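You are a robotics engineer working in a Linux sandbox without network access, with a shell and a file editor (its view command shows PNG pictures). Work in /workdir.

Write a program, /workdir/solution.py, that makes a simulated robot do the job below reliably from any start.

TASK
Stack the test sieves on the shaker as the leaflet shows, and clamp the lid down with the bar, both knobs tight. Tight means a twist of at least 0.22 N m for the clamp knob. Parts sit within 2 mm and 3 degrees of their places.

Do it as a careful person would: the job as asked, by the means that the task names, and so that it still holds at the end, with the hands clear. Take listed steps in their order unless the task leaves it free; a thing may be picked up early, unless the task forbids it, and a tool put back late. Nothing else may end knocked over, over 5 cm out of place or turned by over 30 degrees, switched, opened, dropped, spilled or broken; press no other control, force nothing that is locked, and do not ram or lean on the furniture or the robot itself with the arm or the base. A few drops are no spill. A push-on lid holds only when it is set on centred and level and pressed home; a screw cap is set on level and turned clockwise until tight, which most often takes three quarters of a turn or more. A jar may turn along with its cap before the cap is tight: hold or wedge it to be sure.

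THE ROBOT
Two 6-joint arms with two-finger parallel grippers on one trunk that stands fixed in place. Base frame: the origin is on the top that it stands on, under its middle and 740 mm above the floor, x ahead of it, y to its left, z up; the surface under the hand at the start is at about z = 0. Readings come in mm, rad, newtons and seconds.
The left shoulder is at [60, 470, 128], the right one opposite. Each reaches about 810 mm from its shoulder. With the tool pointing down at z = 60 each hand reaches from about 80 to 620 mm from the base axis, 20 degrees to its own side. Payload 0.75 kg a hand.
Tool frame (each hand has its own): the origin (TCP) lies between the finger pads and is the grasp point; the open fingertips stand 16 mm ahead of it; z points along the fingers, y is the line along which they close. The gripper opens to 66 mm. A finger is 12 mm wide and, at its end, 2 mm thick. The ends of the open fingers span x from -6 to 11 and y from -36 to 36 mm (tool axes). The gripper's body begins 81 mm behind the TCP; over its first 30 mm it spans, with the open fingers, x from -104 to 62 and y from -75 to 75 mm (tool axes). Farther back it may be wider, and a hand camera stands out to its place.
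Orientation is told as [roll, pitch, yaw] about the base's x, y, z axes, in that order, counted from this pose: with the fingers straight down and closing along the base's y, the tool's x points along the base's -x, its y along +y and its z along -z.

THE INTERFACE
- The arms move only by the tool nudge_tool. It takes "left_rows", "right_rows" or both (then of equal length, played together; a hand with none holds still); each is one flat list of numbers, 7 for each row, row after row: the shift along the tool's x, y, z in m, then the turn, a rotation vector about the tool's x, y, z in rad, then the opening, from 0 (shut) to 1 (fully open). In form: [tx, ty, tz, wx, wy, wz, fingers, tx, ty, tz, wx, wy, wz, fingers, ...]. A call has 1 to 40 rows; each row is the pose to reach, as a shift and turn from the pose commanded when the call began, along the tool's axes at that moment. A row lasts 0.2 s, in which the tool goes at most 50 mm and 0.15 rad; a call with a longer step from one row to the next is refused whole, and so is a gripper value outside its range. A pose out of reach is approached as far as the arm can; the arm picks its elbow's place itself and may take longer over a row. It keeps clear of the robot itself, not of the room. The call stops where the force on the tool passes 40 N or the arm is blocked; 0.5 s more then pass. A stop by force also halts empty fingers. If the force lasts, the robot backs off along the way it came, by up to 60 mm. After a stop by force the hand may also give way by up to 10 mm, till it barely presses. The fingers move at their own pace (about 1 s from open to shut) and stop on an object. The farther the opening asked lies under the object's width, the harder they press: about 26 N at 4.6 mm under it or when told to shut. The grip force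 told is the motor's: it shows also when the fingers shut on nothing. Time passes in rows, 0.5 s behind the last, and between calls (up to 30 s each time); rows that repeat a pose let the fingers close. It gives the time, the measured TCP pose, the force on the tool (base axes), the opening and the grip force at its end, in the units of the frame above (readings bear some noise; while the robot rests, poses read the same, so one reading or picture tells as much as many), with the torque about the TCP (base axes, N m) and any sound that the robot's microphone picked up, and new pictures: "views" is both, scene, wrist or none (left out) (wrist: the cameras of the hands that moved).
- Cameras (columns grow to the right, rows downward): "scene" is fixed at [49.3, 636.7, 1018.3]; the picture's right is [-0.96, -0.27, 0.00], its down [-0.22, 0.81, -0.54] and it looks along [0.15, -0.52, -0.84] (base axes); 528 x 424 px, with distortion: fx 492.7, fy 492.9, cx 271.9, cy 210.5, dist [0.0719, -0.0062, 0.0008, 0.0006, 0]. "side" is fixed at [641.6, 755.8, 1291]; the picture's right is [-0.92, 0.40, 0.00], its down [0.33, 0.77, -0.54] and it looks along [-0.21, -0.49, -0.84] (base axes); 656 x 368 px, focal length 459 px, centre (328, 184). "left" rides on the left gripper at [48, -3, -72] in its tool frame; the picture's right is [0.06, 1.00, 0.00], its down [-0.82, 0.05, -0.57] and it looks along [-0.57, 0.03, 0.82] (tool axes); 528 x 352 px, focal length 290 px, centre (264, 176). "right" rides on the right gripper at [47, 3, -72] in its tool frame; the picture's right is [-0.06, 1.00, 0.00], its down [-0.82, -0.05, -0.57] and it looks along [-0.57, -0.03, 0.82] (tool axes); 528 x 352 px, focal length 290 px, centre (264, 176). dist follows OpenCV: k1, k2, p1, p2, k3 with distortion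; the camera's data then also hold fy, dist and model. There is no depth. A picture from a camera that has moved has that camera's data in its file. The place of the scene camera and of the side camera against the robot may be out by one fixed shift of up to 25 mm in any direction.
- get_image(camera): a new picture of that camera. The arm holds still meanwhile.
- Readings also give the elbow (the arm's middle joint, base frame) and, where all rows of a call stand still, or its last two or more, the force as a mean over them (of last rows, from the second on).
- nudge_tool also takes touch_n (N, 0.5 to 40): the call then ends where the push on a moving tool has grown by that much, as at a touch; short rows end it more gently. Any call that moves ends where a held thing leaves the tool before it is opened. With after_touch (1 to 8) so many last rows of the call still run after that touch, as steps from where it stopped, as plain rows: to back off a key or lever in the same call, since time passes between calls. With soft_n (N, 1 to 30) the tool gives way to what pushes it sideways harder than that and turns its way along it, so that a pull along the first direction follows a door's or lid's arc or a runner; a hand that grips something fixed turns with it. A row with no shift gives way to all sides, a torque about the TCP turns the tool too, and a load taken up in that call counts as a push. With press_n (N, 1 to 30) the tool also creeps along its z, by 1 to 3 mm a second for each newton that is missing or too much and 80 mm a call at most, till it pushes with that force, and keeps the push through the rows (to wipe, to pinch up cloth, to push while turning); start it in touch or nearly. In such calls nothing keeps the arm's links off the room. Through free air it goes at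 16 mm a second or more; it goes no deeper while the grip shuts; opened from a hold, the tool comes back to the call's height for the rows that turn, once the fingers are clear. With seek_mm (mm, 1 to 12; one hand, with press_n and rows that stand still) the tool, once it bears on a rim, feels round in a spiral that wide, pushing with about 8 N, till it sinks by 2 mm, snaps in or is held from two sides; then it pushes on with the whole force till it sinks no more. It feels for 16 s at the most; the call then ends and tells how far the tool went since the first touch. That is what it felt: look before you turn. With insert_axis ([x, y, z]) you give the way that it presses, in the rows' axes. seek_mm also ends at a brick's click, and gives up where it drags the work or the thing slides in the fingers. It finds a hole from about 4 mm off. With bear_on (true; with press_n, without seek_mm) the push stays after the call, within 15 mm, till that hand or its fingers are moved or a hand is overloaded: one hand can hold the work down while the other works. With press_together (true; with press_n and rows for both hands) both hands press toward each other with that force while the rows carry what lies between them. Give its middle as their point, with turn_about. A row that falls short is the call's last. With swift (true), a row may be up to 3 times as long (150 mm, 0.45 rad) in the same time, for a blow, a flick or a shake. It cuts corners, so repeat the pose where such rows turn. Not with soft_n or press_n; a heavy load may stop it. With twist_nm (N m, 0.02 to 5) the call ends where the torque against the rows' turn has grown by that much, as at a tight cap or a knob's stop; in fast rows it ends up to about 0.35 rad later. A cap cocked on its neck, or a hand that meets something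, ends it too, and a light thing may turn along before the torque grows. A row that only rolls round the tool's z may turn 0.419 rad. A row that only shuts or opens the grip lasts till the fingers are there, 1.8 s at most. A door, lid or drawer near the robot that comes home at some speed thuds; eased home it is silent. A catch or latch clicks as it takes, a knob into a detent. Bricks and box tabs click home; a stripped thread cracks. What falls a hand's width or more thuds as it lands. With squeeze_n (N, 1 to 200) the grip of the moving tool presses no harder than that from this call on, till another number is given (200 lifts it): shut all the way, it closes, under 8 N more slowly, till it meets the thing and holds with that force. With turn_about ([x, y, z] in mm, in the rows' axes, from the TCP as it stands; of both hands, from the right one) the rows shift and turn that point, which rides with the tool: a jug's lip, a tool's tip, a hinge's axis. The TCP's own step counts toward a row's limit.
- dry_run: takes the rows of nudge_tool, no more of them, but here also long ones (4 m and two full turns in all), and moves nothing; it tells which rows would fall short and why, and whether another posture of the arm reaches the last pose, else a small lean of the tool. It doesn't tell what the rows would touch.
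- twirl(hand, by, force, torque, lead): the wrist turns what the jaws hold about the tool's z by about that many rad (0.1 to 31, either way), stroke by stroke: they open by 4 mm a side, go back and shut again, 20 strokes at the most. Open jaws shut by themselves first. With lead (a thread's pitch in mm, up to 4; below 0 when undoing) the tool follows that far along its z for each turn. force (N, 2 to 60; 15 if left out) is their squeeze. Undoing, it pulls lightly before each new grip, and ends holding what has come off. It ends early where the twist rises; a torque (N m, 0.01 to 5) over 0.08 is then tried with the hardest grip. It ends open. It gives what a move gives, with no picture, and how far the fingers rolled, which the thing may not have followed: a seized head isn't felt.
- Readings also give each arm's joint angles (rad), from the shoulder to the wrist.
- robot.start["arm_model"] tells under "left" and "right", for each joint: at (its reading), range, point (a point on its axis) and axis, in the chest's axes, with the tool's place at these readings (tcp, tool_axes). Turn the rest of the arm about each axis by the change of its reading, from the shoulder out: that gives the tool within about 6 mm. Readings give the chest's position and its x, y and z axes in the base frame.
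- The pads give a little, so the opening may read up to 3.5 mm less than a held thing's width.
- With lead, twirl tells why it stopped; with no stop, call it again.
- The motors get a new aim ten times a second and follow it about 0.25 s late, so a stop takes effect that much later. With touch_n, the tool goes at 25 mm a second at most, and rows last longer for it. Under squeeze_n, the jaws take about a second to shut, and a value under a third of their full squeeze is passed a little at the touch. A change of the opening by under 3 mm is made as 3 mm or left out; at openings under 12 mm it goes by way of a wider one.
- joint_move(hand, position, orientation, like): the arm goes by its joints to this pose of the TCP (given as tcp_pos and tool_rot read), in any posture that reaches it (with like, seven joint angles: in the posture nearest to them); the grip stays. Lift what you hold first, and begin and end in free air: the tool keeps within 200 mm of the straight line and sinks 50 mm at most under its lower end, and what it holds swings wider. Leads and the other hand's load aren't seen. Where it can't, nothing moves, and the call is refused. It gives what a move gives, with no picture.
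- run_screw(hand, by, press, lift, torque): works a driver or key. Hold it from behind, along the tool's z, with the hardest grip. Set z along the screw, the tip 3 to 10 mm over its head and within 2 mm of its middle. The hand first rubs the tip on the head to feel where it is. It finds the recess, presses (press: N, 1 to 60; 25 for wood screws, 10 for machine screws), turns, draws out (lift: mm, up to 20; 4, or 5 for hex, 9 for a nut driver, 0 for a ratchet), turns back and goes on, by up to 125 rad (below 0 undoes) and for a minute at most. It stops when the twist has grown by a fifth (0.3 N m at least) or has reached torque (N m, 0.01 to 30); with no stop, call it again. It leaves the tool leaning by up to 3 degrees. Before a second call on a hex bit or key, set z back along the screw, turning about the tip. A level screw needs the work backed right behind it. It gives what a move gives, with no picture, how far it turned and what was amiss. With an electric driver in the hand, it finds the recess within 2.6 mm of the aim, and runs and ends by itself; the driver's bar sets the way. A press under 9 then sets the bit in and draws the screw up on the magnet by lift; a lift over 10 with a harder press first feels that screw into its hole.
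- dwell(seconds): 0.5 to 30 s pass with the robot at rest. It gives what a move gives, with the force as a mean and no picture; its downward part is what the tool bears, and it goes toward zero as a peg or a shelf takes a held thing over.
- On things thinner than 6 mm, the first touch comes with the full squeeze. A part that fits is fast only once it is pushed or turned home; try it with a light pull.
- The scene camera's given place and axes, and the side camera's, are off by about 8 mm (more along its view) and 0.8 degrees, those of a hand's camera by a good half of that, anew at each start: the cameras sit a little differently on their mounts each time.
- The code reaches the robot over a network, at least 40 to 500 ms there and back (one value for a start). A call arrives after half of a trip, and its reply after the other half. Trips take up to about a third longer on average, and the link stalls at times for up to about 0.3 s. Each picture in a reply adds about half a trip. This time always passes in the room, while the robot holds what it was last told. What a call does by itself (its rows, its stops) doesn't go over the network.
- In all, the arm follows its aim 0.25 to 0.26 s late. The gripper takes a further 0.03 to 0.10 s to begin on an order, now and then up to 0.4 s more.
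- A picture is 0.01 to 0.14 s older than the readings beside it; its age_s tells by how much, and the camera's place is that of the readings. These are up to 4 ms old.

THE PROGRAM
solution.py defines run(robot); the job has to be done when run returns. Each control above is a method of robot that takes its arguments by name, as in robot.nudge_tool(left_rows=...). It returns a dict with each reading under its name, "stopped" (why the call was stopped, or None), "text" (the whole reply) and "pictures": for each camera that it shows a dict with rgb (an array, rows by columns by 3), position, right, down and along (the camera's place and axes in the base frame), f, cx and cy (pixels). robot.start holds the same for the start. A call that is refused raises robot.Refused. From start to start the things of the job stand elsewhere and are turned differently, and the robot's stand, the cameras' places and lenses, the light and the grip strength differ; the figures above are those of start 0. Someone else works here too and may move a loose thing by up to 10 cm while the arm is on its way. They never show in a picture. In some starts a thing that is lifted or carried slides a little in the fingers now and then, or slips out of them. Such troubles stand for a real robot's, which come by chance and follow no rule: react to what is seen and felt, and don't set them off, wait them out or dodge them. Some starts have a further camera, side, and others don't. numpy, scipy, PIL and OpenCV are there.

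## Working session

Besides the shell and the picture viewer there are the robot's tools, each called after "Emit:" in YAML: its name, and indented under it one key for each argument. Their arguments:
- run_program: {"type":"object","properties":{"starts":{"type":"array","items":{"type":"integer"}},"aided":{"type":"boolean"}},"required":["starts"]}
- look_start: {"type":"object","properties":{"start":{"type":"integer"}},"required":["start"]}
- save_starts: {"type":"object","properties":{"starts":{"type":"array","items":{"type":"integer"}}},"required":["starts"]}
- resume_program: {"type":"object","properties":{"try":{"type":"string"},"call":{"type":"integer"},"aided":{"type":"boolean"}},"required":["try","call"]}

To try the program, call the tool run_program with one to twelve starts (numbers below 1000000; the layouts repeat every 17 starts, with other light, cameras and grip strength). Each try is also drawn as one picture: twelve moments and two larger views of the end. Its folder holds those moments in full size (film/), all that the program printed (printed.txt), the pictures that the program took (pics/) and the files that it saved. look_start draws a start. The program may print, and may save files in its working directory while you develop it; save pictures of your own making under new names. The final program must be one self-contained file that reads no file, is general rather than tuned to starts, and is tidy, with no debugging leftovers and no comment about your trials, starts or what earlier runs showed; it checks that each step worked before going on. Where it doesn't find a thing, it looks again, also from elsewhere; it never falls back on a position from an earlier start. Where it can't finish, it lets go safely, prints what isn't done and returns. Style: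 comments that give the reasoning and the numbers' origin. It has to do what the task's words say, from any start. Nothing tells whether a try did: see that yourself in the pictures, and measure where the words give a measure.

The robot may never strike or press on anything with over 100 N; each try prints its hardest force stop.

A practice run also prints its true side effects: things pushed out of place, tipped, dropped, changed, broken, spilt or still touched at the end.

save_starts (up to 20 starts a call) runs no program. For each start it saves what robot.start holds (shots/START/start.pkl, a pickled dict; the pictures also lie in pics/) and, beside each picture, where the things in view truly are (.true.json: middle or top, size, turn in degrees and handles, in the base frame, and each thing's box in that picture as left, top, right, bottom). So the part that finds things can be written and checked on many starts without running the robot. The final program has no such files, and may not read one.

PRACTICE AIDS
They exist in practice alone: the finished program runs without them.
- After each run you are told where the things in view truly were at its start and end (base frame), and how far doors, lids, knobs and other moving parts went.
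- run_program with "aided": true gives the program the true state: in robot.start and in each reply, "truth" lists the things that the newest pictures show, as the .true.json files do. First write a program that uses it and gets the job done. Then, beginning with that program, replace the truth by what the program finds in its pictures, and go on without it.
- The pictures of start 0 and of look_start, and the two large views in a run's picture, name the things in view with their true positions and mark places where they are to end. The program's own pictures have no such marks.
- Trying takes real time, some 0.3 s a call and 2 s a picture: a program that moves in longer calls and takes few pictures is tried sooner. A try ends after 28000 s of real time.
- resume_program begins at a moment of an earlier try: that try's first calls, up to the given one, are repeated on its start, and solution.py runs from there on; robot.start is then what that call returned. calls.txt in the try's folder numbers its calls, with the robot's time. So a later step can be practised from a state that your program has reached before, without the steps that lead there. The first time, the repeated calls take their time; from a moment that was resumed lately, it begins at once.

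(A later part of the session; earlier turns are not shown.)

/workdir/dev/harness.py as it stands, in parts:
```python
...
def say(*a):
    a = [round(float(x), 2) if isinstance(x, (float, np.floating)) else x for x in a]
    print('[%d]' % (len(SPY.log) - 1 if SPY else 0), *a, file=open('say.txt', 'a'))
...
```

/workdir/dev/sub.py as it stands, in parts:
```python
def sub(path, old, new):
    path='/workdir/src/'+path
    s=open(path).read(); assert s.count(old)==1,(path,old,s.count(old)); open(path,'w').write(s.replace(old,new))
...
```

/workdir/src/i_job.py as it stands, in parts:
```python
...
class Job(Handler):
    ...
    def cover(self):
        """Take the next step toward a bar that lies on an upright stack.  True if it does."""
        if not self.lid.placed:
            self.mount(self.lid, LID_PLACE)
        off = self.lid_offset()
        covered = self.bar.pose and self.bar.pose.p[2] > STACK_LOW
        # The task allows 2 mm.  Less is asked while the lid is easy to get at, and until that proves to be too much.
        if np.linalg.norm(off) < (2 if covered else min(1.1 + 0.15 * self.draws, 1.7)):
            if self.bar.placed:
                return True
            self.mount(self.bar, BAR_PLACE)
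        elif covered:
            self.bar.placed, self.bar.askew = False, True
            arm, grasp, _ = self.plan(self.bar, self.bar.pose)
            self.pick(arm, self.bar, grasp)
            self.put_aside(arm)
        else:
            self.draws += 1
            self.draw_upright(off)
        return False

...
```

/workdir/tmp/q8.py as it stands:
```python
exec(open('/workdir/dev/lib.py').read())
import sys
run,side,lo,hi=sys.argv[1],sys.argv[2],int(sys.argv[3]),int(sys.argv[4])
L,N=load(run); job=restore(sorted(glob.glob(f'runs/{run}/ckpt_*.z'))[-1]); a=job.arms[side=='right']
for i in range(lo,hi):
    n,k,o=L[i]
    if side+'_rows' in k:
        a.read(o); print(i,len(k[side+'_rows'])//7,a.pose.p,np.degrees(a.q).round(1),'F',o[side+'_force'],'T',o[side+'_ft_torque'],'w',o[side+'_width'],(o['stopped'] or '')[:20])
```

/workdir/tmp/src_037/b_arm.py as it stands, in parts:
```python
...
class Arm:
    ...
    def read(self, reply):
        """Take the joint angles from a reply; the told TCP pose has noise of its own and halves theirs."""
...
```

Emit:
run_program:
  starts: [63,64,66,67,68,69]

```text
start 63: the program ran to its end; ended at 1754 s after 686 calls; force stops 0; side effects: none; picture: runs/043_start63/film.png
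truly, at the start (base frame, mm): sieve pan middle [255.0, -211.0, 14.0], turned 5.0 degrees; test sieve middle [188.0, 159.0, 14.0], turned -146.0 degrees; test sieve middle [190.0, -334.0, 14.0], turned -85.0 degrees; test sieve middle [466.0, 416.0, 14.0], turned 169.0 degrees; test sieve middle [139.0, -14.0, 14.0], turned -27.0 degrees; test sieve middle [263.0, 473.0, 14.0], turned 63.0 degrees; test sieve middle [293.0, 328.0, 14.0], turned 174.0 degrees; sieve lid middle [298.0, -401.0, 13.0], turned -171.0 degrees; clamp bar middle [483.0, -245.0, 20.0], turned -98.0 degrees; clamp knob middle [402.0, 295.0, 10.0], turned -135.0 degrees; clamp knob middle [303.0, 186.0, 10.0], turned -19.0 degrees; bar rest middle [483.0, -245.0, 7.0], turned -98.0 degrees; leaflet middle [643.0, -25.0, 133.0], turned -87.0 degrees
truly, at the end (base frame, mm): sieve pan middle [328.0, 20.0, 56.0], turned 135.0 degrees; test sieve middle [328.0, 19.0, 76.0], turned 13.0 degrees; test sieve middle [328.0, 19.0, 96.0], turned 54.0 degrees; test sieve middle [328.0, 19.0, 116.0], turned -97.0 degrees; test sieve middle [329.0, 19.0, 136.0], turned -178.0 degrees; test sieve middle [329.0, 20.0, 156.0], turned 123.0 degrees; test sieve middle [329.0, 20.0, 176.0], turned -85.0 degrees; sieve lid middle [329.0, 20.0, 195.0], turned 39.0 degrees; clamp bar middle [327.0, 20.0, 214.0], turned -90.0 degrees; clamp knob middle [328.0, 98.0, 230.0], turned 96.0 degrees; clamp knob middle [328.0, -58.0, 230.0], turned -156.0 degrees; bar rest middle [483.0, -245.0, 7.0], turned -98.0 degrees
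the blue sieve is not where it was; trying again
the knob can't be lined up as it is held; trying again
The sieves are stacked and the lid is clamped.

start 64: the program ran to its end; ended at 1773 s after 706 calls; force stops 0; side effects: none; picture: runs/043_start64/film.png
truly, at the start (base frame, mm): sieve pan middle [369.0, -99.0, 14.0], turned -85.0 degrees; test sieve middle [185.0, 220.0, 14.0], turned 98.0 degrees; test sieve middle [118.0, -231.0, 14.0], turned -38.0 degrees; test sieve middle [347.0, 420.0, 14.0], turned -78.0 degrees; test sieve middle [259.0, -128.0, 14.0], turned 76.0 degrees; test sieve middle [244.0, 557.0, 14.0], turned -61.0 degrees; test sieve middle [302.0, 288.0, 14.0], turned -96.0 degrees; sieve lid middle [180.0, 21.0, 13.0], turned -107.0 degrees; clamp bar middle [396.0, -304.0, 6.0], turned -133.0 degrees; clamp knob middle [168.0, 131.0, 10.0], turned 25.0 degrees; clamp knob middle [209.0, 372.0, 10.0], turned 81.0 degrees; bar rest middle [463.0, -130.0, 7.0], turned -90.0 degrees; leaflet middle [643.0, 103.0, 133.0], turned -88.0 degrees
truly, at the end (base frame, mm): sieve pan middle [327.0, 120.0, 56.0], turned -46.0 degrees; test sieve middle [328.0, 121.0, 76.0], turned -101.0 degrees; test sieve middle [328.0, 120.0, 96.0], turned -168.0 degrees; test sieve middle [329.0, 120.0, 116.0], turned 42.0 degrees; test sieve middle [328.0, 120.0, 136.0], turned 5.0 degrees; test sieve middle [328.0, 120.0, 156.0], turned -79.0 degrees; test sieve middle [328.0, 120.0, 176.0], turned 12.0 degrees; sieve lid middle [328.0, 120.0, 195.0], turned -7.0 degrees; clamp bar middle [327.0, 120.0, 214.0], turned 90.0 degrees; clamp knob middle [328.0, 42.0, 230.0], turned 77.0 degrees; clamp knob middle [328.0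, 198.0, 230.0], turned 173.0 degrees; sealed pellet jar middle [638.0, -540.0, 63.0], turned -84.0 degrees; sealed pellet jar middle [658.0, -440.0, 63.0], turned -85.0 degrees
the pan slipped out of the fingers; trying again
the purple sieve slipped out of the fingers; trying again
the purple sieve slipped out of the fingers; trying again
The sieves are stacked and the lid is clamped.

start 66: the program ran to its end; ended at 1630 s after 648 calls; force stops 0; side effects: none; picture: runs/043_start66/film.png
truly, at the start (base frame, mm): sieve pan middle [116.0, -64.0, 14.0], turned 35.0 degrees; test sieve middle [224.0, 177.0, 14.0], turned -44.0 degrees; test sieve middle [113.0, -318.0, 14.0], turned -73.0 degrees; test sieve middle [400.0, 280.0, 14.0], turned -81.0 degrees; test sieve middle [470.0, -67.0, 14.0], turned -92.0 degrees; test sieve middle [178.0, 302.0, 14.0], turned -5.0 degrees; test sieve middle [388.0, 168.0, 14.0], turned -168.0 degrees; sieve lid middle [291.0, -302.0, 13.0], turned -121.0 degrees; clamp bar middle [397.0, -192.0, 6.0], turned 8.0 degrees; clamp knob middle [412.0, 416.0, 10.0], turned 162.0 degrees; clamp knob middle [486.0, 231.0, 10.0], turned -179.0 degrees; bar rest middle [463.0, -280.0, 7.0], turned -90.0 degrees
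truly, at the end (base frame, mm): sieve pan middle [328.0, -30.0, 56.0], turned 35.0 degrees; test sieve middle [328.0, -30.0, 76.0], turned 135.0 degrees; test sieve middle [328.0, -31.0, 96.0], turned 46.0 degrees; test sieve middle [328.0, -30.0, 116.0], turned 58.0 degrees; test sieve middle [328.0, -30.0, 136.0], turned -171.0 degrees; test sieve middle [327.0, -29.0, 156.0], turned 173.0 degrees; test sieve middle [327.0, -30.0, 176.0], turned -104.0 degrees; sieve lid middle [328.0, -30.0, 195.0], turned 99.0 degrees; clamp bar middle [328.0, -30.0, 214.0], turned -90.0 degrees; clamp knob middle [328.0, 48.0, 230.0], turned -137.0 degrees; clamp knob middle [328.0, -108.0, 230.0], turned -52.0 degrees; bar rest middle [463.0, -280.0, 7.0], turned -90.0 degrees
The sieves are stacked and the lid is clamped.

start 67: the program ran to its end; ended at 1686 s after 701 calls; force stops 0; side effects: none; picture: runs/043_start67/film.png
truly, at the start (base frame, mm): sieve pan middle [274.0, -148.0, 14.0], turned 155.0 degrees; test sieve middle [314.0, 337.0, 14.0], turned -115.0 degrees; test sieve middle [131.0, 137.0, 14.0], turned 43.0 degrees; test sieve middle [408.0, 485.0, 14.0], turned 5.0 degrees; test sieve middle [494.0, 117.0, 14.0], turned -95.0 degrees; test sieve middle [232.0, 513.0, 14.0], turned -10.0 degrees; test sieve middle [453.0, 249.0, 14.0], turned -114.0 degrees; sieve lid middle [331.0, -296.0, 13.0], turned -46.0 degrees; clamp bar middle [485.0, -211.0, 16.0], turned -96.0 degrees; clamp knob middle [428.0, 395.0, 10.0], turned 10.0 degrees; clamp knob middle [531.0, 426.0, 10.0], turned -115.0 degrees; sealed pellet jar middle [638.0, -540.0, 63.0], turned -84.0 degrees; sealed pellet jar middle [658.0, -440.0, 63.0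], turned -85.0 degrees
truly, at the end (base frame, mm): sieve pan middle [328.0, 119.0, 56.0], turned 75.0 degrees; test sieve middle [328.0, 119.0, 76.0], turned 104.0 degrees; test sieve middle [328.0, 119.0, 96.0], turned -169.0 degrees; test sieve middle [329.0, 120.0, 116.0], turned -146.0 degrees; test sieve middle [328.0, 120.0, 136.0], turned 166.0 degrees; test sieve middle [327.0, 120.0, 156.0], turned -19.0 degrees; test sieve middle [327.0, 120.0, 176.0], turned -54.0 degrees; sieve lid middle [328.0, 120.0, 195.0], turned -66.0 degrees; clamp bar middle [328.0, 119.0, 214.0], turned 90.0 degrees; clamp knob middle [328.0, 42.0, 230.0], turned 52.0 degrees; clamp knob middle [328.0, 198.0, 230.0], turned -114.0 degrees; sealed pellet jar middle [638.0, -540.0, 63.0], turned -84.0 degrees; sealed pellet jar middle [658.0, -440.0, 63.0], turned -85.0 degrees
the bar is not where it was; trying again
the knob is not where it was; trying again
The sieves are stacked and the lid is clamped.

start 68: the program ran to its end; ended at 1584 s after 664 calls; force stops 0; side effects: none; picture: runs/043_start68/film.png
truly, at the start (base frame, mm): sieve pan middle [235.0, -206.0, 14.0], turned 29.0 degrees; test sieve middle [119.0, 222.0, 14.0], turned -82.0 degrees; test sieve middle [91.0, -292.0, 14.0], turned -44.0 degrees; test sieve middle [502.0, 436.0, 14.0], turned 64.0 degrees; test sieve middle [120.0, -78.0, 14.0], turned 91.0 degrees; test sieve middle [331.0, 388.0, 14.0], turned 166.0 degrees; test sieve middle [486.0, -55.0, 14.0], turned -175.0 degrees; sieve lid middle [444.0, -384.0, 13.0], turned -140.0 degrees; clamp bar middle [428.0, -215.0, 20.0], turned -105.0 degrees; clamp knob middle [460.0, 38.0, 10.0], turned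 22.0 degrees; clamp knob middle [288.0, 201.0, 10.0], turned -38.0 degrees; bar rest middle [428.0, -215.0, 7.0], turned -105.0 degrees
truly, at the end (base frame, mm): sieve pan middle [328.0, 20.0, 56.0], turned -141.0 degrees; test sieve middle [328.0, 20.0, 76.0], turned 105.0 degrees; test sieve middle [328.0, 20.0, 96.0], turned 116.0 degrees; test sieve middle [328.0, 20.0, 116.0], turned 142.0 degrees; test sieve middle [328.0, 20.0, 136.0], turned -61.0 degrees; test sieve middle [328.0, 20.0, 156.0], turned -63.0 degrees; test sieve middle [328.0, 20.0, 176.0], turned 164.0 degrees; sieve lid middle [328.0, 20.0, 195.0], turned 125.0 degrees; clamp bar middle [329.0, 21.0, 214.0], turned 90.0 degrees; clamp knob middle [328.0, -58.0, 230.0], turned 11.0 degrees; clamp knob middle [328.0, 98.0, 230.0], turned 40.0 degrees; bar rest middle [428.0, -215.0, 7.0], turned -105.0 degrees; sealed pellet jar middle [658.0, -540.0, 63.0], turned -85.0 degrees
The sieves are stacked and the lid is clamped.

start 69: the program ran to its end; ended at 1625 s after 632 calls; force stops 0; side effects: none; picture: runs/043_start69/film.png
truly, at the start (base frame, mm): sieve pan middle [364.0, -228.0, 14.0], turned 112.0 degrees; test sieve middle [133.0, 39.0, 14.0], turned -24.0 degrees; test sieve middle [188.0, -386.0, 14.0], turned 77.0 degrees; test sieve middle [336.0, 156.0, 14.0], turned -78.0 degrees; test sieve middle [225.0, -200.0, 14.0], turned 28.0 degrees; test sieve middle [137.0, 248.0, 14.0], turned -87.0 degrees; test sieve middle [497.0, 276.0, 14.0], turned 157.0 degrees; sieve lid middle [349.0, -358.0, 13.0], turned 102.0 degrees; clamp bar middle [511.0, -361.0, 6.0], turned -179.0 degrees; clamp knob middle [346.0, 322.0, 10.0],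 turned -22.0 degrees; clamp knob middle [266.0, 324.0, 10.0], turned 86.0 degrees; bar rest middle [463.0, -280.0, 7.0], turned -90.0 degrees
truly, at the end (base frame, mm): sieve pan middle [328.0, -29.0, 56.0], turned -47.0 degrees; test sieve middle [328.0, -30.0, 76.0], turned -6.0 degrees; test sieve middle [328.0, -31.0, 96.0], turned 25.0 degrees; test sieve middle [328.0, -30.0, 116.0], turned 42.0 degrees; test sieve middle [327.0, -31.0, 136.0], turned -112.0 degrees; test sieve middle [327.0, -30.0, 156.0], turned 41.0 degrees; test sieve middle [328.0, -30.0, 176.0], turned -164.0 degrees; sieve lid middle [328.0, -30.0, 195.0], turned -57.0 degrees; clamp bar middle [328.0, -30.0, 214.0], turned -90.0 degrees; clamp knob middle [328.0, -108.0, 230.0], turned -83.0 degrees; clamp knob middle [328.0, 48.0, 230.0], turned -162.0 degrees; bar rest middle [463.0, -280.0, 7.0], turned -90.0 degrees
The sieves are stacked and the lid is clamped.
```

```bash
cd /workdir; cat > tmp/sum.sh <<'EOF'
for d in runs/$1_*; do echo "== $d"; grep -h "OFFSET\|SETBACK\|!!\|twists\|shifted\|drawn\|cpu" $d/say.txt | sed -e 's/abs.*share/share/' -e 's/twists.*\(.\{22\}\)$/twists ..\1/' | cut -c1-150; done
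EOF
bash tmp/sum.sh 043 | grep -v "nudge_tool the torque\|twist against" | head -120
```

```text
== runs/043_start63
[167] SETBACK the blue sieve is not where it was
[301] OFFSET [0.28 1.43 0.  ] share 0.96 eye [ 15.38  -7.46 432.74]
[310]   drawn [ 0.24  0.06  0.42 -0.13  0.02  0.13]
[315] OFFSET [ 0.86 -0.07  0.  ] share 0.93 eye [ 14.15  -5.33 433.72]
[348] OFFSET [ 1.28 -0.4   0.  ] share 0.49 eye [ 19.37 -10.76 422.61]
[428]    !! nudge_tool stopped in row 9 (left hand): the torque grew by the amount asked; the commanded pose is now the measured one []
[452]    twists ..5 0.25 0.29 0.41 0.44]
[480] SETBACK the knob can't be lined up as it is held
[575]    !! nudge_tool stopped in row 10 (right hand): the torque grew by the amount asked; the commanded pose is now the measured one []
[607]    twists ..  0.35 0.38 0.43 0.41]
[620]    !! nudge_tool stopped in row 3 (left hand): the torque grew by the amount asked; the commanded pose is now the measured one []
[642]    twists ..4 0.27 0.35 0.46 0.47]
[655]    !! nudge_tool stopped in row 5 (right hand): the torque grew by the amount asked; the commanded pose is now the measured one []
[683]    twists ...28  0.31  0.44  0.52]
[686] cpu 38.92 time 1753.6
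== runs/043_start64
[94]    !! nudge_tool stopped in row 9 (left hand): the held thing left the tool; the commanded pose is now the measured one []
[94] SETBACK the pan slipped out of the fingers
[133]    !! nudge_tool stopped in row 10 (left hand): the held thing left the tool; the commanded pose is now the measured one []
[133] SETBACK the purple sieve slipped out of the fingers
[148]    !! nudge_tool stopped in row 22 (left hand): the held thing left the tool; the commanded pose is now the measured one []
[148] SETBACK the purple sieve slipped out of the fingers
[332] OFFSET [-0.46  0.43  0.  ] share 0.89 eye [-36.51   4.76 367.95]
[387] OFFSET [-0.46  0.27  0.  ] share 0.49 eye [-36.65   6.31 371.18]
[470]    !! nudge_tool stopped in row 10 (left hand): the torque grew by the amount asked; the commanded pose is now the measured one []
[486]    twists ..5 0.24 0.29 0.39 0.46]
[597]    !! nudge_tool stopped in row 8 (left hand): the torque grew by the amount asked; the commanded pose is now the measured one []
[641]    twists ...3   0.35  0.36  0.49]
[653]    !! nudge_tool stopped in row 3 (left hand): the torque grew by the amount asked; the commanded pose is now the measured one []
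[671]    twists ...2   0.27  0.46  0.46]
[682]    !! nudge_tool stopped in row 3 (left hand): the torque grew by the amount asked; the commanded pose is now the measured one []
[703]    twists ...18  0.39  0.43  0.48]
[706] cpu 44.38 time 1773.2
== runs/043_start66
[286] OFFSET [-0.54 -0.82  0.  ] share 0.82 eye [ 12.52  -6.03 371.8 ]
[314]   shifted [-0.02  0.29  0.04 -1.48  0.13 -0.13] 0.85 65.25
[321] OFFSET [-0.16 -0.63  0.  ] share 0.46 eye [ 11.84  -6.8  375.66]
[428]    !! nudge_tool stopped in row 19 (left hand): the torque grew by the amount asked; the commanded pose is now the measured one []
[458]    twists ..2 0.4  0.37 0.46 0.5 ]
[569]    !! nudge_tool stopped in row 3 (right hand): the torque grew by the amount asked; the commanded pose is now the measured one []
[599]    twists ..3 0.35 0.32 0.44 0.44]
[614]    !! nudge_tool stopped in row 3 (left hand): the torque grew by the amount asked; the commanded pose is now the measured one []
[624]    twists [0.   0.43 0.42]
[637]    !! nudge_tool stopped in row 3 (right hand): the torque grew by the amount asked; the commanded pose is now the measured one []
[645]    twists [0.   0.49 0.54]
[648] cpu 37.63 time 1629.7
== runs/043_start67
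[319] OFFSET [-0.71  0.34  0.  ] share 0.88 eye [-35.96   3.25 370.23]
[323] SETBACK the bar is not where it was
[379] OFFSET [-0.71  0.26  0.  ] share 0.52 eye [-36.92   4.55 370.59]
[460]    !! nudge_tool stopped in row 7 (left hand): the torque grew by the amount asked; the commanded pose is now the measured one []
[490]    twists ..4 0.37 0.38 0.44 0.51]
[496] SETBACK the knob is not where it was
[606]    !! nudge_tool stopped in row 8 (left hand): the torque grew by the amount asked; the commanded pose is now the measured one []
[648]    twists ..2 0.44 0.38 0.45 0.51]
[660]    !! nudge_tool stopped in row 2 (left hand): the torque grew by the amount asked; the commanded pose is now the measured one []
[668]    twists [0.   0.49 0.49]
[680]    !! nudge_tool stopped in row 3 (left hand): the torque grew by the amount asked; the commanded pose is now the measured one []
[698]    twists ..7 0.13 0.39 0.37 0.5 ]
[701] cpu 41.22 time 1686.3
== runs/043_start68
[280] OFFSET [0.02 1.31 0.  ] share 0.91 eye [-29.61  36.33 427.23]
[291]   drawn [ 0.18  0.23  0.05 -0.15 -0.09 -0.03]
[296] OFFSET [0.61 0.02 0.  ] share 0.9 eye [-28.91  36.54 427.42]
[329] OFFSET [ 0.14 -0.69  0.  ] share 0.57 eye [-28.43  37.26 425.32]
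[410]    !! nudge_tool stopped in row 9 (left hand): the torque grew by the amount asked; the commanded pose is now the measured one []
[443]    twists ..  0.2  0.22 0.31 0.34]
[534]    !! nudge_tool stopped in row 7 (right hand): the torque grew by the amount asked; the commanded pose is now the measured one []
[585]    twists ..7 0.32 0.15 0.2  0.15]
[598]    !! nudge_tool stopped in row 3 (left hand): the torque grew by the amount asked; the commanded pose is now the measured one []
[633]    twists ..6 0.24 0.22 0.26 0.29]
[647]    !! nudge_tool stopped in row 3 (right hand): the torque grew by the amount asked; the commanded pose is now the measured one []
[661]    twists ..  0.32 0.37 0.44 0.41]
[664] cpu 34.85 time 1584.4
== runs/043_start69
[291] OFFSET [-0.43  0.16  0.  ] share 0.94 eye [ 13.21  -3.63 370.27]
[319] OFFSET [-0.43 -0.62  0.  ] share 0.46 eye [ 11.    -4.5  371.45]
[404]    !! nudge_tool stopped in row 8 (left hand): the torque grew by the amount asked; the commanded pose is now the measured one []
[442]    twists ..9 0.41 0.38 0.44 0.5 ]
[551]    !! nudge_tool stopped in row 12 (right hand): the torque grew by the amount asked; the commanded pose is now the measured one []
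[585]    twists ...35  0.38  0.43  0.49]
[599]    !! nudge_tool stopped in row 3 (left hand): the torque grew by the amount asked; the commanded pose is now the measured one []
[609]    twists .. [0.   0.35 0.4  0.52]
[622]    !! nudge_tool stopped in row 2 (right hand): the torque grew by the amount asked; the commanded pose is now the measured one []
[629]    twists [0.   0.47 0.42]
[632] cpu 36.57 time 1624.7
```

```bash
cd /workdir && grep -h "twists\|STROKE\|width" runs/043_start68/say.txt | tail -12 | cut -c1-260; python tmp/q8.py runs/043_start68 right 536 588 | cut -c1-200 | awk 'NR%2==0' | head -40
```

```text
[289]    width 22.9 24.6
[306]    width 29.5 25.1
[338]    width 34.1 25.1
[352] STROKE left 43 tilt 0.0 [0.91 0.35 1.03 0.09 1.76 2.6 ] [ 0.91  0.35  1.03  0.09  1.76 -2.65]
[443]    twists [0.   0.16 0.29 0.31 0.39 0.4  0.4  0.35 0.32 0.2  0.2  0.22 0.31 0.34]
[455]    width 34.3 25.2
[472] STROKE right 43 tilt 0.0 [ 1.01  0.53  0.74 -0.03  1.84 -2.65] [ 1.01  0.53  0.74 -0.03  1.84  2.6 ]
[585]    twists [0.   0.17 0.15 0.18 0.17 0.18 0.04 0.12 0.18 0.21 0.33 0.3  0.28 0.32 0.42 0.32 0.42 0.35 0.37 0.32 0.15 0.2  0.15]
[587] STROKE left 43 tilt 0.0 [0.91 0.35 1.03 0.09 1.76 2.6 ] [ 0.91  0.35  1.03  0.09  1.76 -2.65]
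[633]    twists [0.   0.08 0.19 0.29 0.37 0.39 0.39 0.42 0.39 0.39 0.37 0.16 0.24 0.22 0.26 0.29]
[635] STROKE right 43 tilt 0.0 [ 1.01  0.53  0.74 -0.03  1.84 -2.65] [ 1.01  0.53  0.74 -0.03  1.84  2.6 ]
[661]    twists [0.   0.32 0.37 0.44 0.41]Traceback (most recent call last):
  File "/workdir/tmp/q8.py", line 4, in <module>
    L,N=load(run); job=restore(sorted(glob.glob(f'runs/{run}/ckpt_*.z'))[-1]); a=job.arms[side=='right']
        ~~~~^^^^^
  File "<string>", line 9, in load
IndexError: list index out of range
```

```bash
cd /workdir && cat > tmp/ed.py <<'EOF'
exec(open('/workdir/dev/sub.py').read())
sub('i_job.py','''        # The task allows 2 mm.  Less is asked while the lid is easy to get at, and until that proves to be too much.
        if np.linalg.norm(off) < (2 if covered else min(1.1 + 0.15 * self.draws, 1.7)):
''','''        # The task allows 2 mm, of which the picture's doubt takes some; and the bar may drag the lid as it lands.
        # The demand eases with each draw that fails to meet it.
        if np.linalg.norm(off) < min((1.7 if covered else 1.0) + 0.1 * self.draws, 2.0):
''')
EOF
python tmp/ed.py; cat build.py; cat src/a_geom.py; sed -n 1,95p src/b_arm.py; cat src/e_room.py
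```

```text
#!/usr/bin/env python3
"""build.py [final | dev | experiment.py]"""
import sys,glob,re
mode=sys.argv[1] if len(sys.argv)>1 else 'dev'
text=''.join(open(f).read() for f in sorted(glob.glob('/workdir/src/*.py')))
if mode=='final':
    text=''.join(l for l in text.splitlines(True) if not l.rstrip().endswith('#DBG'))
else:
    if mode!='dev': text+='\n\n'+open(mode).read()
    text+=open('/workdir/dev/harness.py').read()
compile(text,'solution.py','exec')
open('/workdir/solution.py','w').write(text); print(mode,len(text.splitlines()),'lines')
from functools import cached_property, partial
from itertools import islice

import cv2
import numpy as np
from scipy.optimize import least_squares
from scipy.sparse.csgraph import dijkstra
from scipy.spatial.transform import Rotation

# ---------------------------------------------------------------- poses

UP = np.array([0.0, 0.0, 1.0])
FINGERS_DOWN = np.diag([-1.0, 1.0, -1.0])  # the tool's axes at roll = pitch = yaw = 0


class Failure(Exception):
    """A step did not work; the text says which."""


class Setback(Failure):
    """A failure after which it is worth beginning the step anew."""


def turn(axis, angle):
    """Rotation matrices about x (0), y (1) or z (2), for one angle or an array of them."""
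    angle = np.asarray(angle, float)
    i, j = (axis + 1) % 3, (axis + 2) % 3
    m = np.zeros(angle.shape + (3, 3))
    m[..., axis, axis] = 1.0
    m[..., i, i] = m[..., j, j] = np.cos(angle)
    m[..., j, i] = np.sin(angle)
    m[..., i, j] = -np.sin(angle)
    return m


def from_rotvec(w):
    return Rotation.from_rotvec(w).as_matrix()


def to_rotvec(m):
    return Rotation.from_matrix(m).as_rotvec()


def unit(v):
    return v / (np.linalg.norm(v, axis=-1, keepdims=True) + 1e-12)


def bell(offsets, width):
    """A bell curve over the level part of offsets (n, 3), 1 at its top."""
    return np.exp(-0.5 * (offsets[:, :2] ** 2).sum(1) / width ** 2)


class Pose:
    """A place p (mm) and axes R (columns), or an array of such."""

    def __init__(self, p=(0, 0, 0), R=np.eye(3)):
        p, R = np.asarray(p, float), np.asarray(R, float)
        shape = np.broadcast_shapes(p.shape[:-1], R.shape[:-2])
        self.p, self.R = np.broadcast_to(p, shape + (3,)), np.broadcast_to(R, shape + (3, 3))

    def __matmul__(self, other):
        return Pose(self.p + np.einsum("...ij,...j->...i", self.R, other.p), self.R @ other.R)

    def __getitem__(self, index):
        return Pose(self.p[index], self.R[index])

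    def __call__(self, points):
        """Points (n, 3) of this frame, in the outer one."""
        return self.p[..., None, :] + points @ np.swapaxes(self.R, -1, -2)

    def inverse(self):
        back = np.swapaxes(self.R, -1, -2)
        return Pose(-np.einsum("...ij,...j->...i", back, self.p), back)

    def shifted(self, by):
        return Pose(self.p + by, self.R)

    def moved(self, twist):
        """Shifted by twist[:3] and turned in place by twist[3:], both in outer axes."""
        return Pose(self.p + twist[:3], from_rotvec(twist[3:]) @ self.R)

    def minus(self, other):
        """The twist that takes other to this pose."""
        return np.concatenate([self.p - other.p, to_rotvec(self.R @ np.swapaxes(other.R, -1, -2))], -1)

    def lean(self):
        """Degrees between its z and the vertical."""
        return np.degrees(np.arccos(min(1.0, abs(self.R[2, 2]))))

    def yaw(self):
        return np.arctan2(self.R[1, 0], self.R[0, 0])


def joined(arrays):
    """One array of poses from several."""
    return Pose(np.vstack([poses.p for poses in arrays]), np.vstack([poses.R for poses in arrays]))


def yawed(angle):
    return Pose(R=turn(2, angle))


def hand_axes(yaw, pitch=0.0, roll=0.0):
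    """Axes of a hand that points down; a negative pitch swings the fingers the way its camera looks."""
    return turn(2, yaw) @ turn(1, pitch) @ turn(0, roll) @ FINGERS_DOWN


# ---------------------------------------------------------------- the arms

FULL_OPENING = 66.0
JOINTS = [0, 1, 3, 4, 5, 6]  # the third of the seven told angles is always 0
PITCHES = [1, 2, 4]  # of the six that are left
WAIST_LIMIT, ELBOW_LIMIT = 1.33, 2.58  # beyond these the controller holds the arm off the robot's body
HOME = np.array([0.0, -0.335, 1.585, 0.0, 1.9, 0.0])  # straight ahead of its shoulder, the TCP 326 mm up
# Fitted to aims and readings, each joint's degrees, and its degrees more per metre of overhang.
DROOP = np.radians([[0, 0.23, -0.19, 0, 0, 0], [0, -3.35, -0.6, 0, 0, 0]])  # aim minus reading, friction apart
DEAD_BAND = np.radians([[0.14, 0.24, 0.42, 0.12, 0.16, 0.13], [0, 1.8, 0, 0, 0, 0]])  # friction, to either side
ROW_MM, ROW_RAD = 30.0, 0.11  # top pace: leaves room under a row's limits for the dead-band jumps

# An arm's calibration: joint zeros (6), the hand camera's error (6), the base's pose in the
# shaker's frame (6), and the give of shoulder, elbow and wrist per metre of overhang (3).
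ZERO, MOUNT, BASE, GIVE = slice(0, 6), slice(6, 12), slice(12, 18), slice(18, 21)
# Spread of each before any picture, after the robot's description.  The waist's zero is the
# same thing as a turn of the base, and the base's x, y and yaw are wholly open.
CALIBRATION_SPREAD = np.array([1e-4, 0.015, 0.015, 0.08, 0.03, 0.08, 4, 4, 4, 0.007, 0.007, 0.007,
                               300, 300, 1.5, 0.003, 0.003, 0.5, 0.01, 0.01, 0.01])


class Chain:
    """Nominal kinematics of one arm, sized from robot.start["arm_model"]."""

    def __init__(self, start, name):
        model = start["arm_model"][name]
        points, axes = np.array(model["point"]), np.array(model["axis"])
        self.sign = np.sign(axes[0, 2])  # the left arm's waist and roll joints count the other way
        self.shoulder = points[1] + start["chest position"]
        self.upper = np.linalg.norm(points[3] - points[1])
        self.fore = np.linalg.norm(points[5] - points[3])
        self.hand = np.linalg.norm(model["tcp"] - points[5])
        reach = points[3] - points[1]
        waist = self.sign * model["at"][0]
        # The upper arm is cranked: at a reading of 0 it already leans forward by this much.
        self.crank = np.arctan2(reach[0] * np.cos(waist) + reach[1] * np.sin(waist), reach[2]) - model["at"][1]
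        self.low, self.high = np.array(model["range"])[JOINTS].T
        self.high[[0, 2]] = WAIST_LIMIT, ELBOW_LIMIT

    def links(self, q):
        """Elbow, wrist and tool pose for joint angles (..., 6)."""
        s = self.sign
        R = turn(2, s * q[..., 0]) @ turn(1, q[..., 1] + self.crank)
        elbow = self.shoulder + self.upper * R[..., 2]
        R = R @ turn(1, q[..., 2] - self.crank)
        wrist = elbow + self.fore * R[..., 2]
        R = R @ turn(2, s * q[..., 3]) @ turn(1, q[..., 4])
        return elbow, wrist, Pose(wrist + self.hand * R[..., 2], R @ turn(2, s * q[..., 5]))

    def forward(self, q):
        return self.links(q)[2]

    def inverse(self, pose):
        """Elbow-up joint angles for a pose or an array of them; NaN where it is too far."""
        s = self.sign
        w = pose.p - self.hand * pose.R[..., 2] - self.shoulder
        waist, out = np.arctan2(w[..., 1], w[..., 0]), np.hypot(w[..., 0], w[..., 1])
        cos = (out ** 2 + w[..., 2] ** 2 - self.upper ** 2 - self.fore ** 2) / (2 * self.upper * self.fore)
        bend = np.arccos(np.where(np.abs(cos) < 1, cos, np.nan))
        lean = np.arctan2(out, w[..., 2]) - np.arctan2(self.fore * np.sin(bend), self.upper + self.fore * np.cos(bend))
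        m = np.swapaxes(turn(2, waist) @ turn(1, lean + bend), -1, -2) @ pose.R
        return np.stack([s * waist, lean - self.crank, bend + self.crank, s * np.arctan2(m[..., 1, 2], m[..., 0, 2]),
                         np.arccos(np.clip(m[..., 2, 2], -1, 1)), s * np.arctan2(m[..., 2, 1], -m[..., 2, 0])], -1)

    def jacobian(self, q):
        return self.forward(q + 1e-5 * np.eye(6)).minus(self.forward(q)).T / 1e-5

    def overhang(self, q):
        """How far (m) the tool stands out from each joint that bears weight: shoulder, elbow and wrist."""
        pitch = np.cumsum(q[..., PITCHES], -1) + [self.crank, 0, 0]
        return np.cumsum((np.sin(pitch) * [0.3, 0.3, 0.12])[..., ::-1], -1)[..., ::-1] @ np.eye(6)[PITCHES]

    def slack(self, q):
        """How far (rad) the nearest joint is from its end, a straight elbow counting as one."""
        ends = np.minimum(q - self.low, self.high - q).min(-1)
        return np.nan_to_num(np.minimum(ends, (q[..., 2] - self.crank) / 3), nan=-1.0)


class Arm:
    """One arm: where it truly is, given its calibration, and how to get it somewhere exactly.

    Joint angles q are always the motors'; poses are true ones, in the shaker's frame.
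    """

    def __init__(self, robot, name):
        self.robot, self.name = robot, name
        self.chain = Chain(robot.start, name)
        self.calibration = np.zeros(21)
        self.sightings = []  # pictures of the shaker that the calibration rests on
        self.bench_colour = BENCH_GREEN  # as this hand's camera shows it
        self.read(robot.start)
        self.mount = self.told_pose(robot.start).inverse() @ told_camera(robot.start["pictures"][name])
        self.opening = FULL_OPENING
        self.bias = np.zeros(6)  # added to the aims, for what the joints have lately missed


# ---------------------------------------------------------------- keeping clear

class Prism:
    """An upright solid whose footprint is a rectangle grown by a radius."""

    def __init__(self, place, top, radius=0.0, half=(0.0, 0.0), yaw=0.0, low=-1e3):
        self.place, self.half = [float(v) for v in place], half
        self.top, self.radius, self.yaw, self.low = float(top), float(radius), float(yaw), float(low)

    def aside(self, x, y, z):
        x, y = x - self.place[0], y - self.place[1]
        if any(self.half):
            cos, sin = np.cos(self.yaw), np.sin(self.yaw)
            x, y = (np.maximum(np.abs(cos * x + sin * y) - self.half[0], 0),
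                    np.maximum(np.abs(cos * y - sin * x) - self.half[1], 0))
        return np.sqrt(x * x + y * y) - self.radius


class Patches:
    """Upright solids whose footprints are the marked cells of the bench's map."""

    def __init__(self, marked, top):
        self.top, self.low = top, -1e3
        self.distance = cv2.distanceTransform((~marked).astype(np.uint8), cv2.DIST_L2, 5) * MAP_CELL - MAP_CELL / 2

    def aside(self, x, y, z):
        return self.distance[map_index(x), map_index(y)]


class Tent:
    """The leaflet, an A3 card folded to stand as a tent.  Its frame lies at the middle of its front foot, x backward."""

    half_length, depth, top, low = 210.0, 193.0, 265.0, -1e3

    def __init__(self, pose):
        self.back = pose.inverse()

    def aside(self, x, y, z):
        x, y = (self.back.R[k, 0] * x + self.back.R[k, 1] * y + self.back.p[k] for k in (0, 1))
        slope = np.arctan2(self.depth / 2, self.top)
        off_face = (np.abs(x - self.depth / 2) - self.depth / 2) * np.cos(slope) + z * np.sin(slope)
        # The map places its edges to about a centimetre.
        return np.maximum(off_face, np.abs(y) - self.half_length) - 12


MAP_HALF, MAP_CELL = 850.0, 5.0  # the bench's map reaches this far from the shaker each way


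def map_index(value):
    return np.rint((np.clip(value, -MAP_HALF, MAP_HALF) + MAP_HALF) / MAP_CELL).astype(int)


def gaps(points, solids):
    """How far each point (..., 3) is from the nearest solid."""
    x, y, z = np.ascontiguousarray(np.moveaxis(points, -1, 0), np.float32)
    gap = np.full(z.shape, 1e3, np.float32)
    for solid in solids:
        aside, above = solid.aside(x, y, z), np.maximum(z - solid.top, solid.low - z)
        corner = np.sqrt(aside * aside + above * above)
        gap = np.minimum(gap, np.where((aside > 0) & (above > 0), corner, np.maximum(aside, above)))
    return gap


def layer(top):
    """A solid that covers the whole bench up to this height."""
    return Prism((0, 0), top, radius=1e4)


# The hand as balls (x, y, z, radius) in tool axes.  A finger's y counts from its pad outward.
FINGER_BALLS = np.array([[x, radius - 0.5, z, radius] for z, radius, ends in (
    (13, 2.5, (-2, 7)), (3, 4.5, (-2.5, 7)), (-11, 6.5, (-5, 8)), (-25, 9, (-7, 9)), (-39, 11, (-10, 11)),
    (-53, 13.5, (-15, 15)), (-68, 16, (0,))) for x in ends])
BODY_BALLS = np.array([[x, y, -91, 15] for x in (-11, 9) for y in (-63, -42, 42, 63)]  # the fingers' rail
                      + [[x, y, z, 17] for x, z in ((-91, -110), (-68, -121), (-45, -126)) for y in (-10, 10)]  # a housing
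                      + [[50, 0, -82, 15], [28, 0, -90, 13],  # the hand's camera on its stalk
                         [-5, 0, -100, 30], [-5, 0, -130, 30], [0, 0, -165, 42], [0, 0, -200, 38]])


def hand_balls(opening):
    finger = FINGER_BALLS + [0, opening / 2, 0, 0]
    return np.vstack([finger, finger * [1, -1, 1, 1], BODY_BALLS])


def arm_clearance(arm, q, solids, opening, load=None):
    """The least gap (mm) between the solids and the arm at joint angles (..., 6), with a load's balls in its hand."""
    q = np.nan_to_num(q)
    elbow, wrist, tool = arm.chain.links(q + arm.joint_error(q, arm.calibration))
    balls = hand_balls(opening) if load is None else np.vstack([hand_balls(opening), load])
    forearm = elbow[..., None, :] + np.linspace(0, 0.85, 6)[:, None] * (wrist - elbow)[..., None, :]
    centres = np.concatenate([tool(balls[:, :3]), forearm], -2)
    return (gaps(arm.base()(centres), solids) - np.r_[balls[:, 3], np.full(6, 40.0)]).min(-1)


JOINT_SWEEP = np.array([500, 500, 400, 200, 200, 110])  # mm that the hand's farthest corner goes for a radian


def find_route(arm, goal, solids, load, margin):
    """Joint-space corners of a way to the joint angles goal that keeps margin (mm) off the solids, or None.

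    It is the cheapest way through a cloud of free postures.  With a load, height costs extra, to keep any fall short.
    """
    ends = np.array([arm.q, goal])
    end_places = arm.pose_at(ends).p
    end_gaps = arm_clearance(arm, ends, solids, arm.width, load)
    least_slack = min(0.02, arm.chain.slack(ends).min() - 1e-3)

    def free(q):
        # The margin tapers off toward an end that itself lies closer to something.
        away = np.linalg.norm(arm.pose_at(q).p[:, None] - end_places, axis=-1)
        needed = np.minimum(margin, (end_gaps - 1 + 0.01 * margin * away).min(-1))
        return (arm_clearance(arm, q, solids, arm.width, load) >= needed) & (arm.chain.slack(q) > least_slack)

    def cheapest(nodes, neighbours, halt):
        """The nodes on the best way from the first to the last, each linked to its nearest ones."""
        length = np.linalg.norm((nodes[:, None] - nodes) * JOINT_SWEEP, axis=-1)
        near = length.argsort(1).argsort(1) <= neighbours
        a, b = np.nonzero(np.triu(near | near.T, 1))
        counts = 1 + (length[a, b] / 18).astype(int)
        leg = np.repeat(np.arange(len(a)), counts)
        share = np.concatenate([(np.arange(count) + 0.5) / count for count in counts])[:, None]
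        q = nodes[a[leg]] * (1 - share) + nodes[b[leg]] * share
        dear = np.ones(len(q)) if load is None else 1 + arm.pose_at(q).p[:, 2] / 40
        cost = np.zeros(length.shape)
        is_free = np.concatenate([free(batch) for batch in np.array_split(q, 1 + len(q) // 2000)])
        cost[a, b] = np.bincount(leg, np.where(is_free, dear, np.inf)) / counts * length[a, b] + halt
        before = dijkstra(cost, directed=False, indices=0, return_predecessors=True)[1]
        way = [len(nodes) - 1]
        while before[way[0]] >= 0:
            way.insert(0, before[way[0]])
        return nodes[way] if way[0] == 0 else None

    if load is None and cheapest(ends, 1, 1) is not None:
        return [goal]
    random = np.random.default_rng(int(margin))

    def cloud(round_these, scatter, count):
        """Free postures scattered round the given ones, some of them nearly as low as the lower end."""
        poses = arm.pose_at(round_these)
        shift = random.normal(size=poses.p.shape) * random.uniform(0.3, 1, (len(poses.p), 1)) * scatter
        low = (end_places[:, 2].min() + 15 - poses.p[:, 2]).clip(-2 * scatter)
        shift[:, 2] = np.where(random.uniform(size=len(low)) < 0.25, low, shift[:, 2])
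        q = arm.angles_for(poses.shifted(shift))
        q = q[arm.chain.slack(q) > 0.03]
        return q[free(q)][:count]

    def along(way, count):
        leg, share = random.integers(len(way) - 1, size=count), random.uniform(size=(count, 1))
        return way[leg] * (1 - share) + way[leg + 1] * share

    # The tight places are at the ends, so these get clouds of their own, with the hand turned as it is there.
    # Another lies along the long way round: draw in, turn at the waist, and stretch out again.
    drawn_in = np.vstack([ends[0], np.where([1, 0, 0, 0, 0, 1], ends, HOME), ends[1]])
    way = cheapest(np.vstack([ends[0], cloud(ends[[0] * 400], 100, 50), cloud(ends[[1] * 400], 100, 50),
                              cloud(along(ends, 900), 170, 150), cloud(along(drawn_in, 400), 40, 80), ends[1]]), 10, 1)
    # Straighten it through ever closer clouds.  Each corner is a halt, which is worth 100 mm of way.
    for scatter in (50, 20):
        if way is not None:
            way = cheapest(np.vstack([way[:-1], cloud(along(way, 120), scatter, 24), goal]), 99, 100)
    say('   route', margin, way is not None and arm.pose_at(way).p.round().astype(int).tolist())  #DBG
    return None if way is None else list(way[1:])
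```

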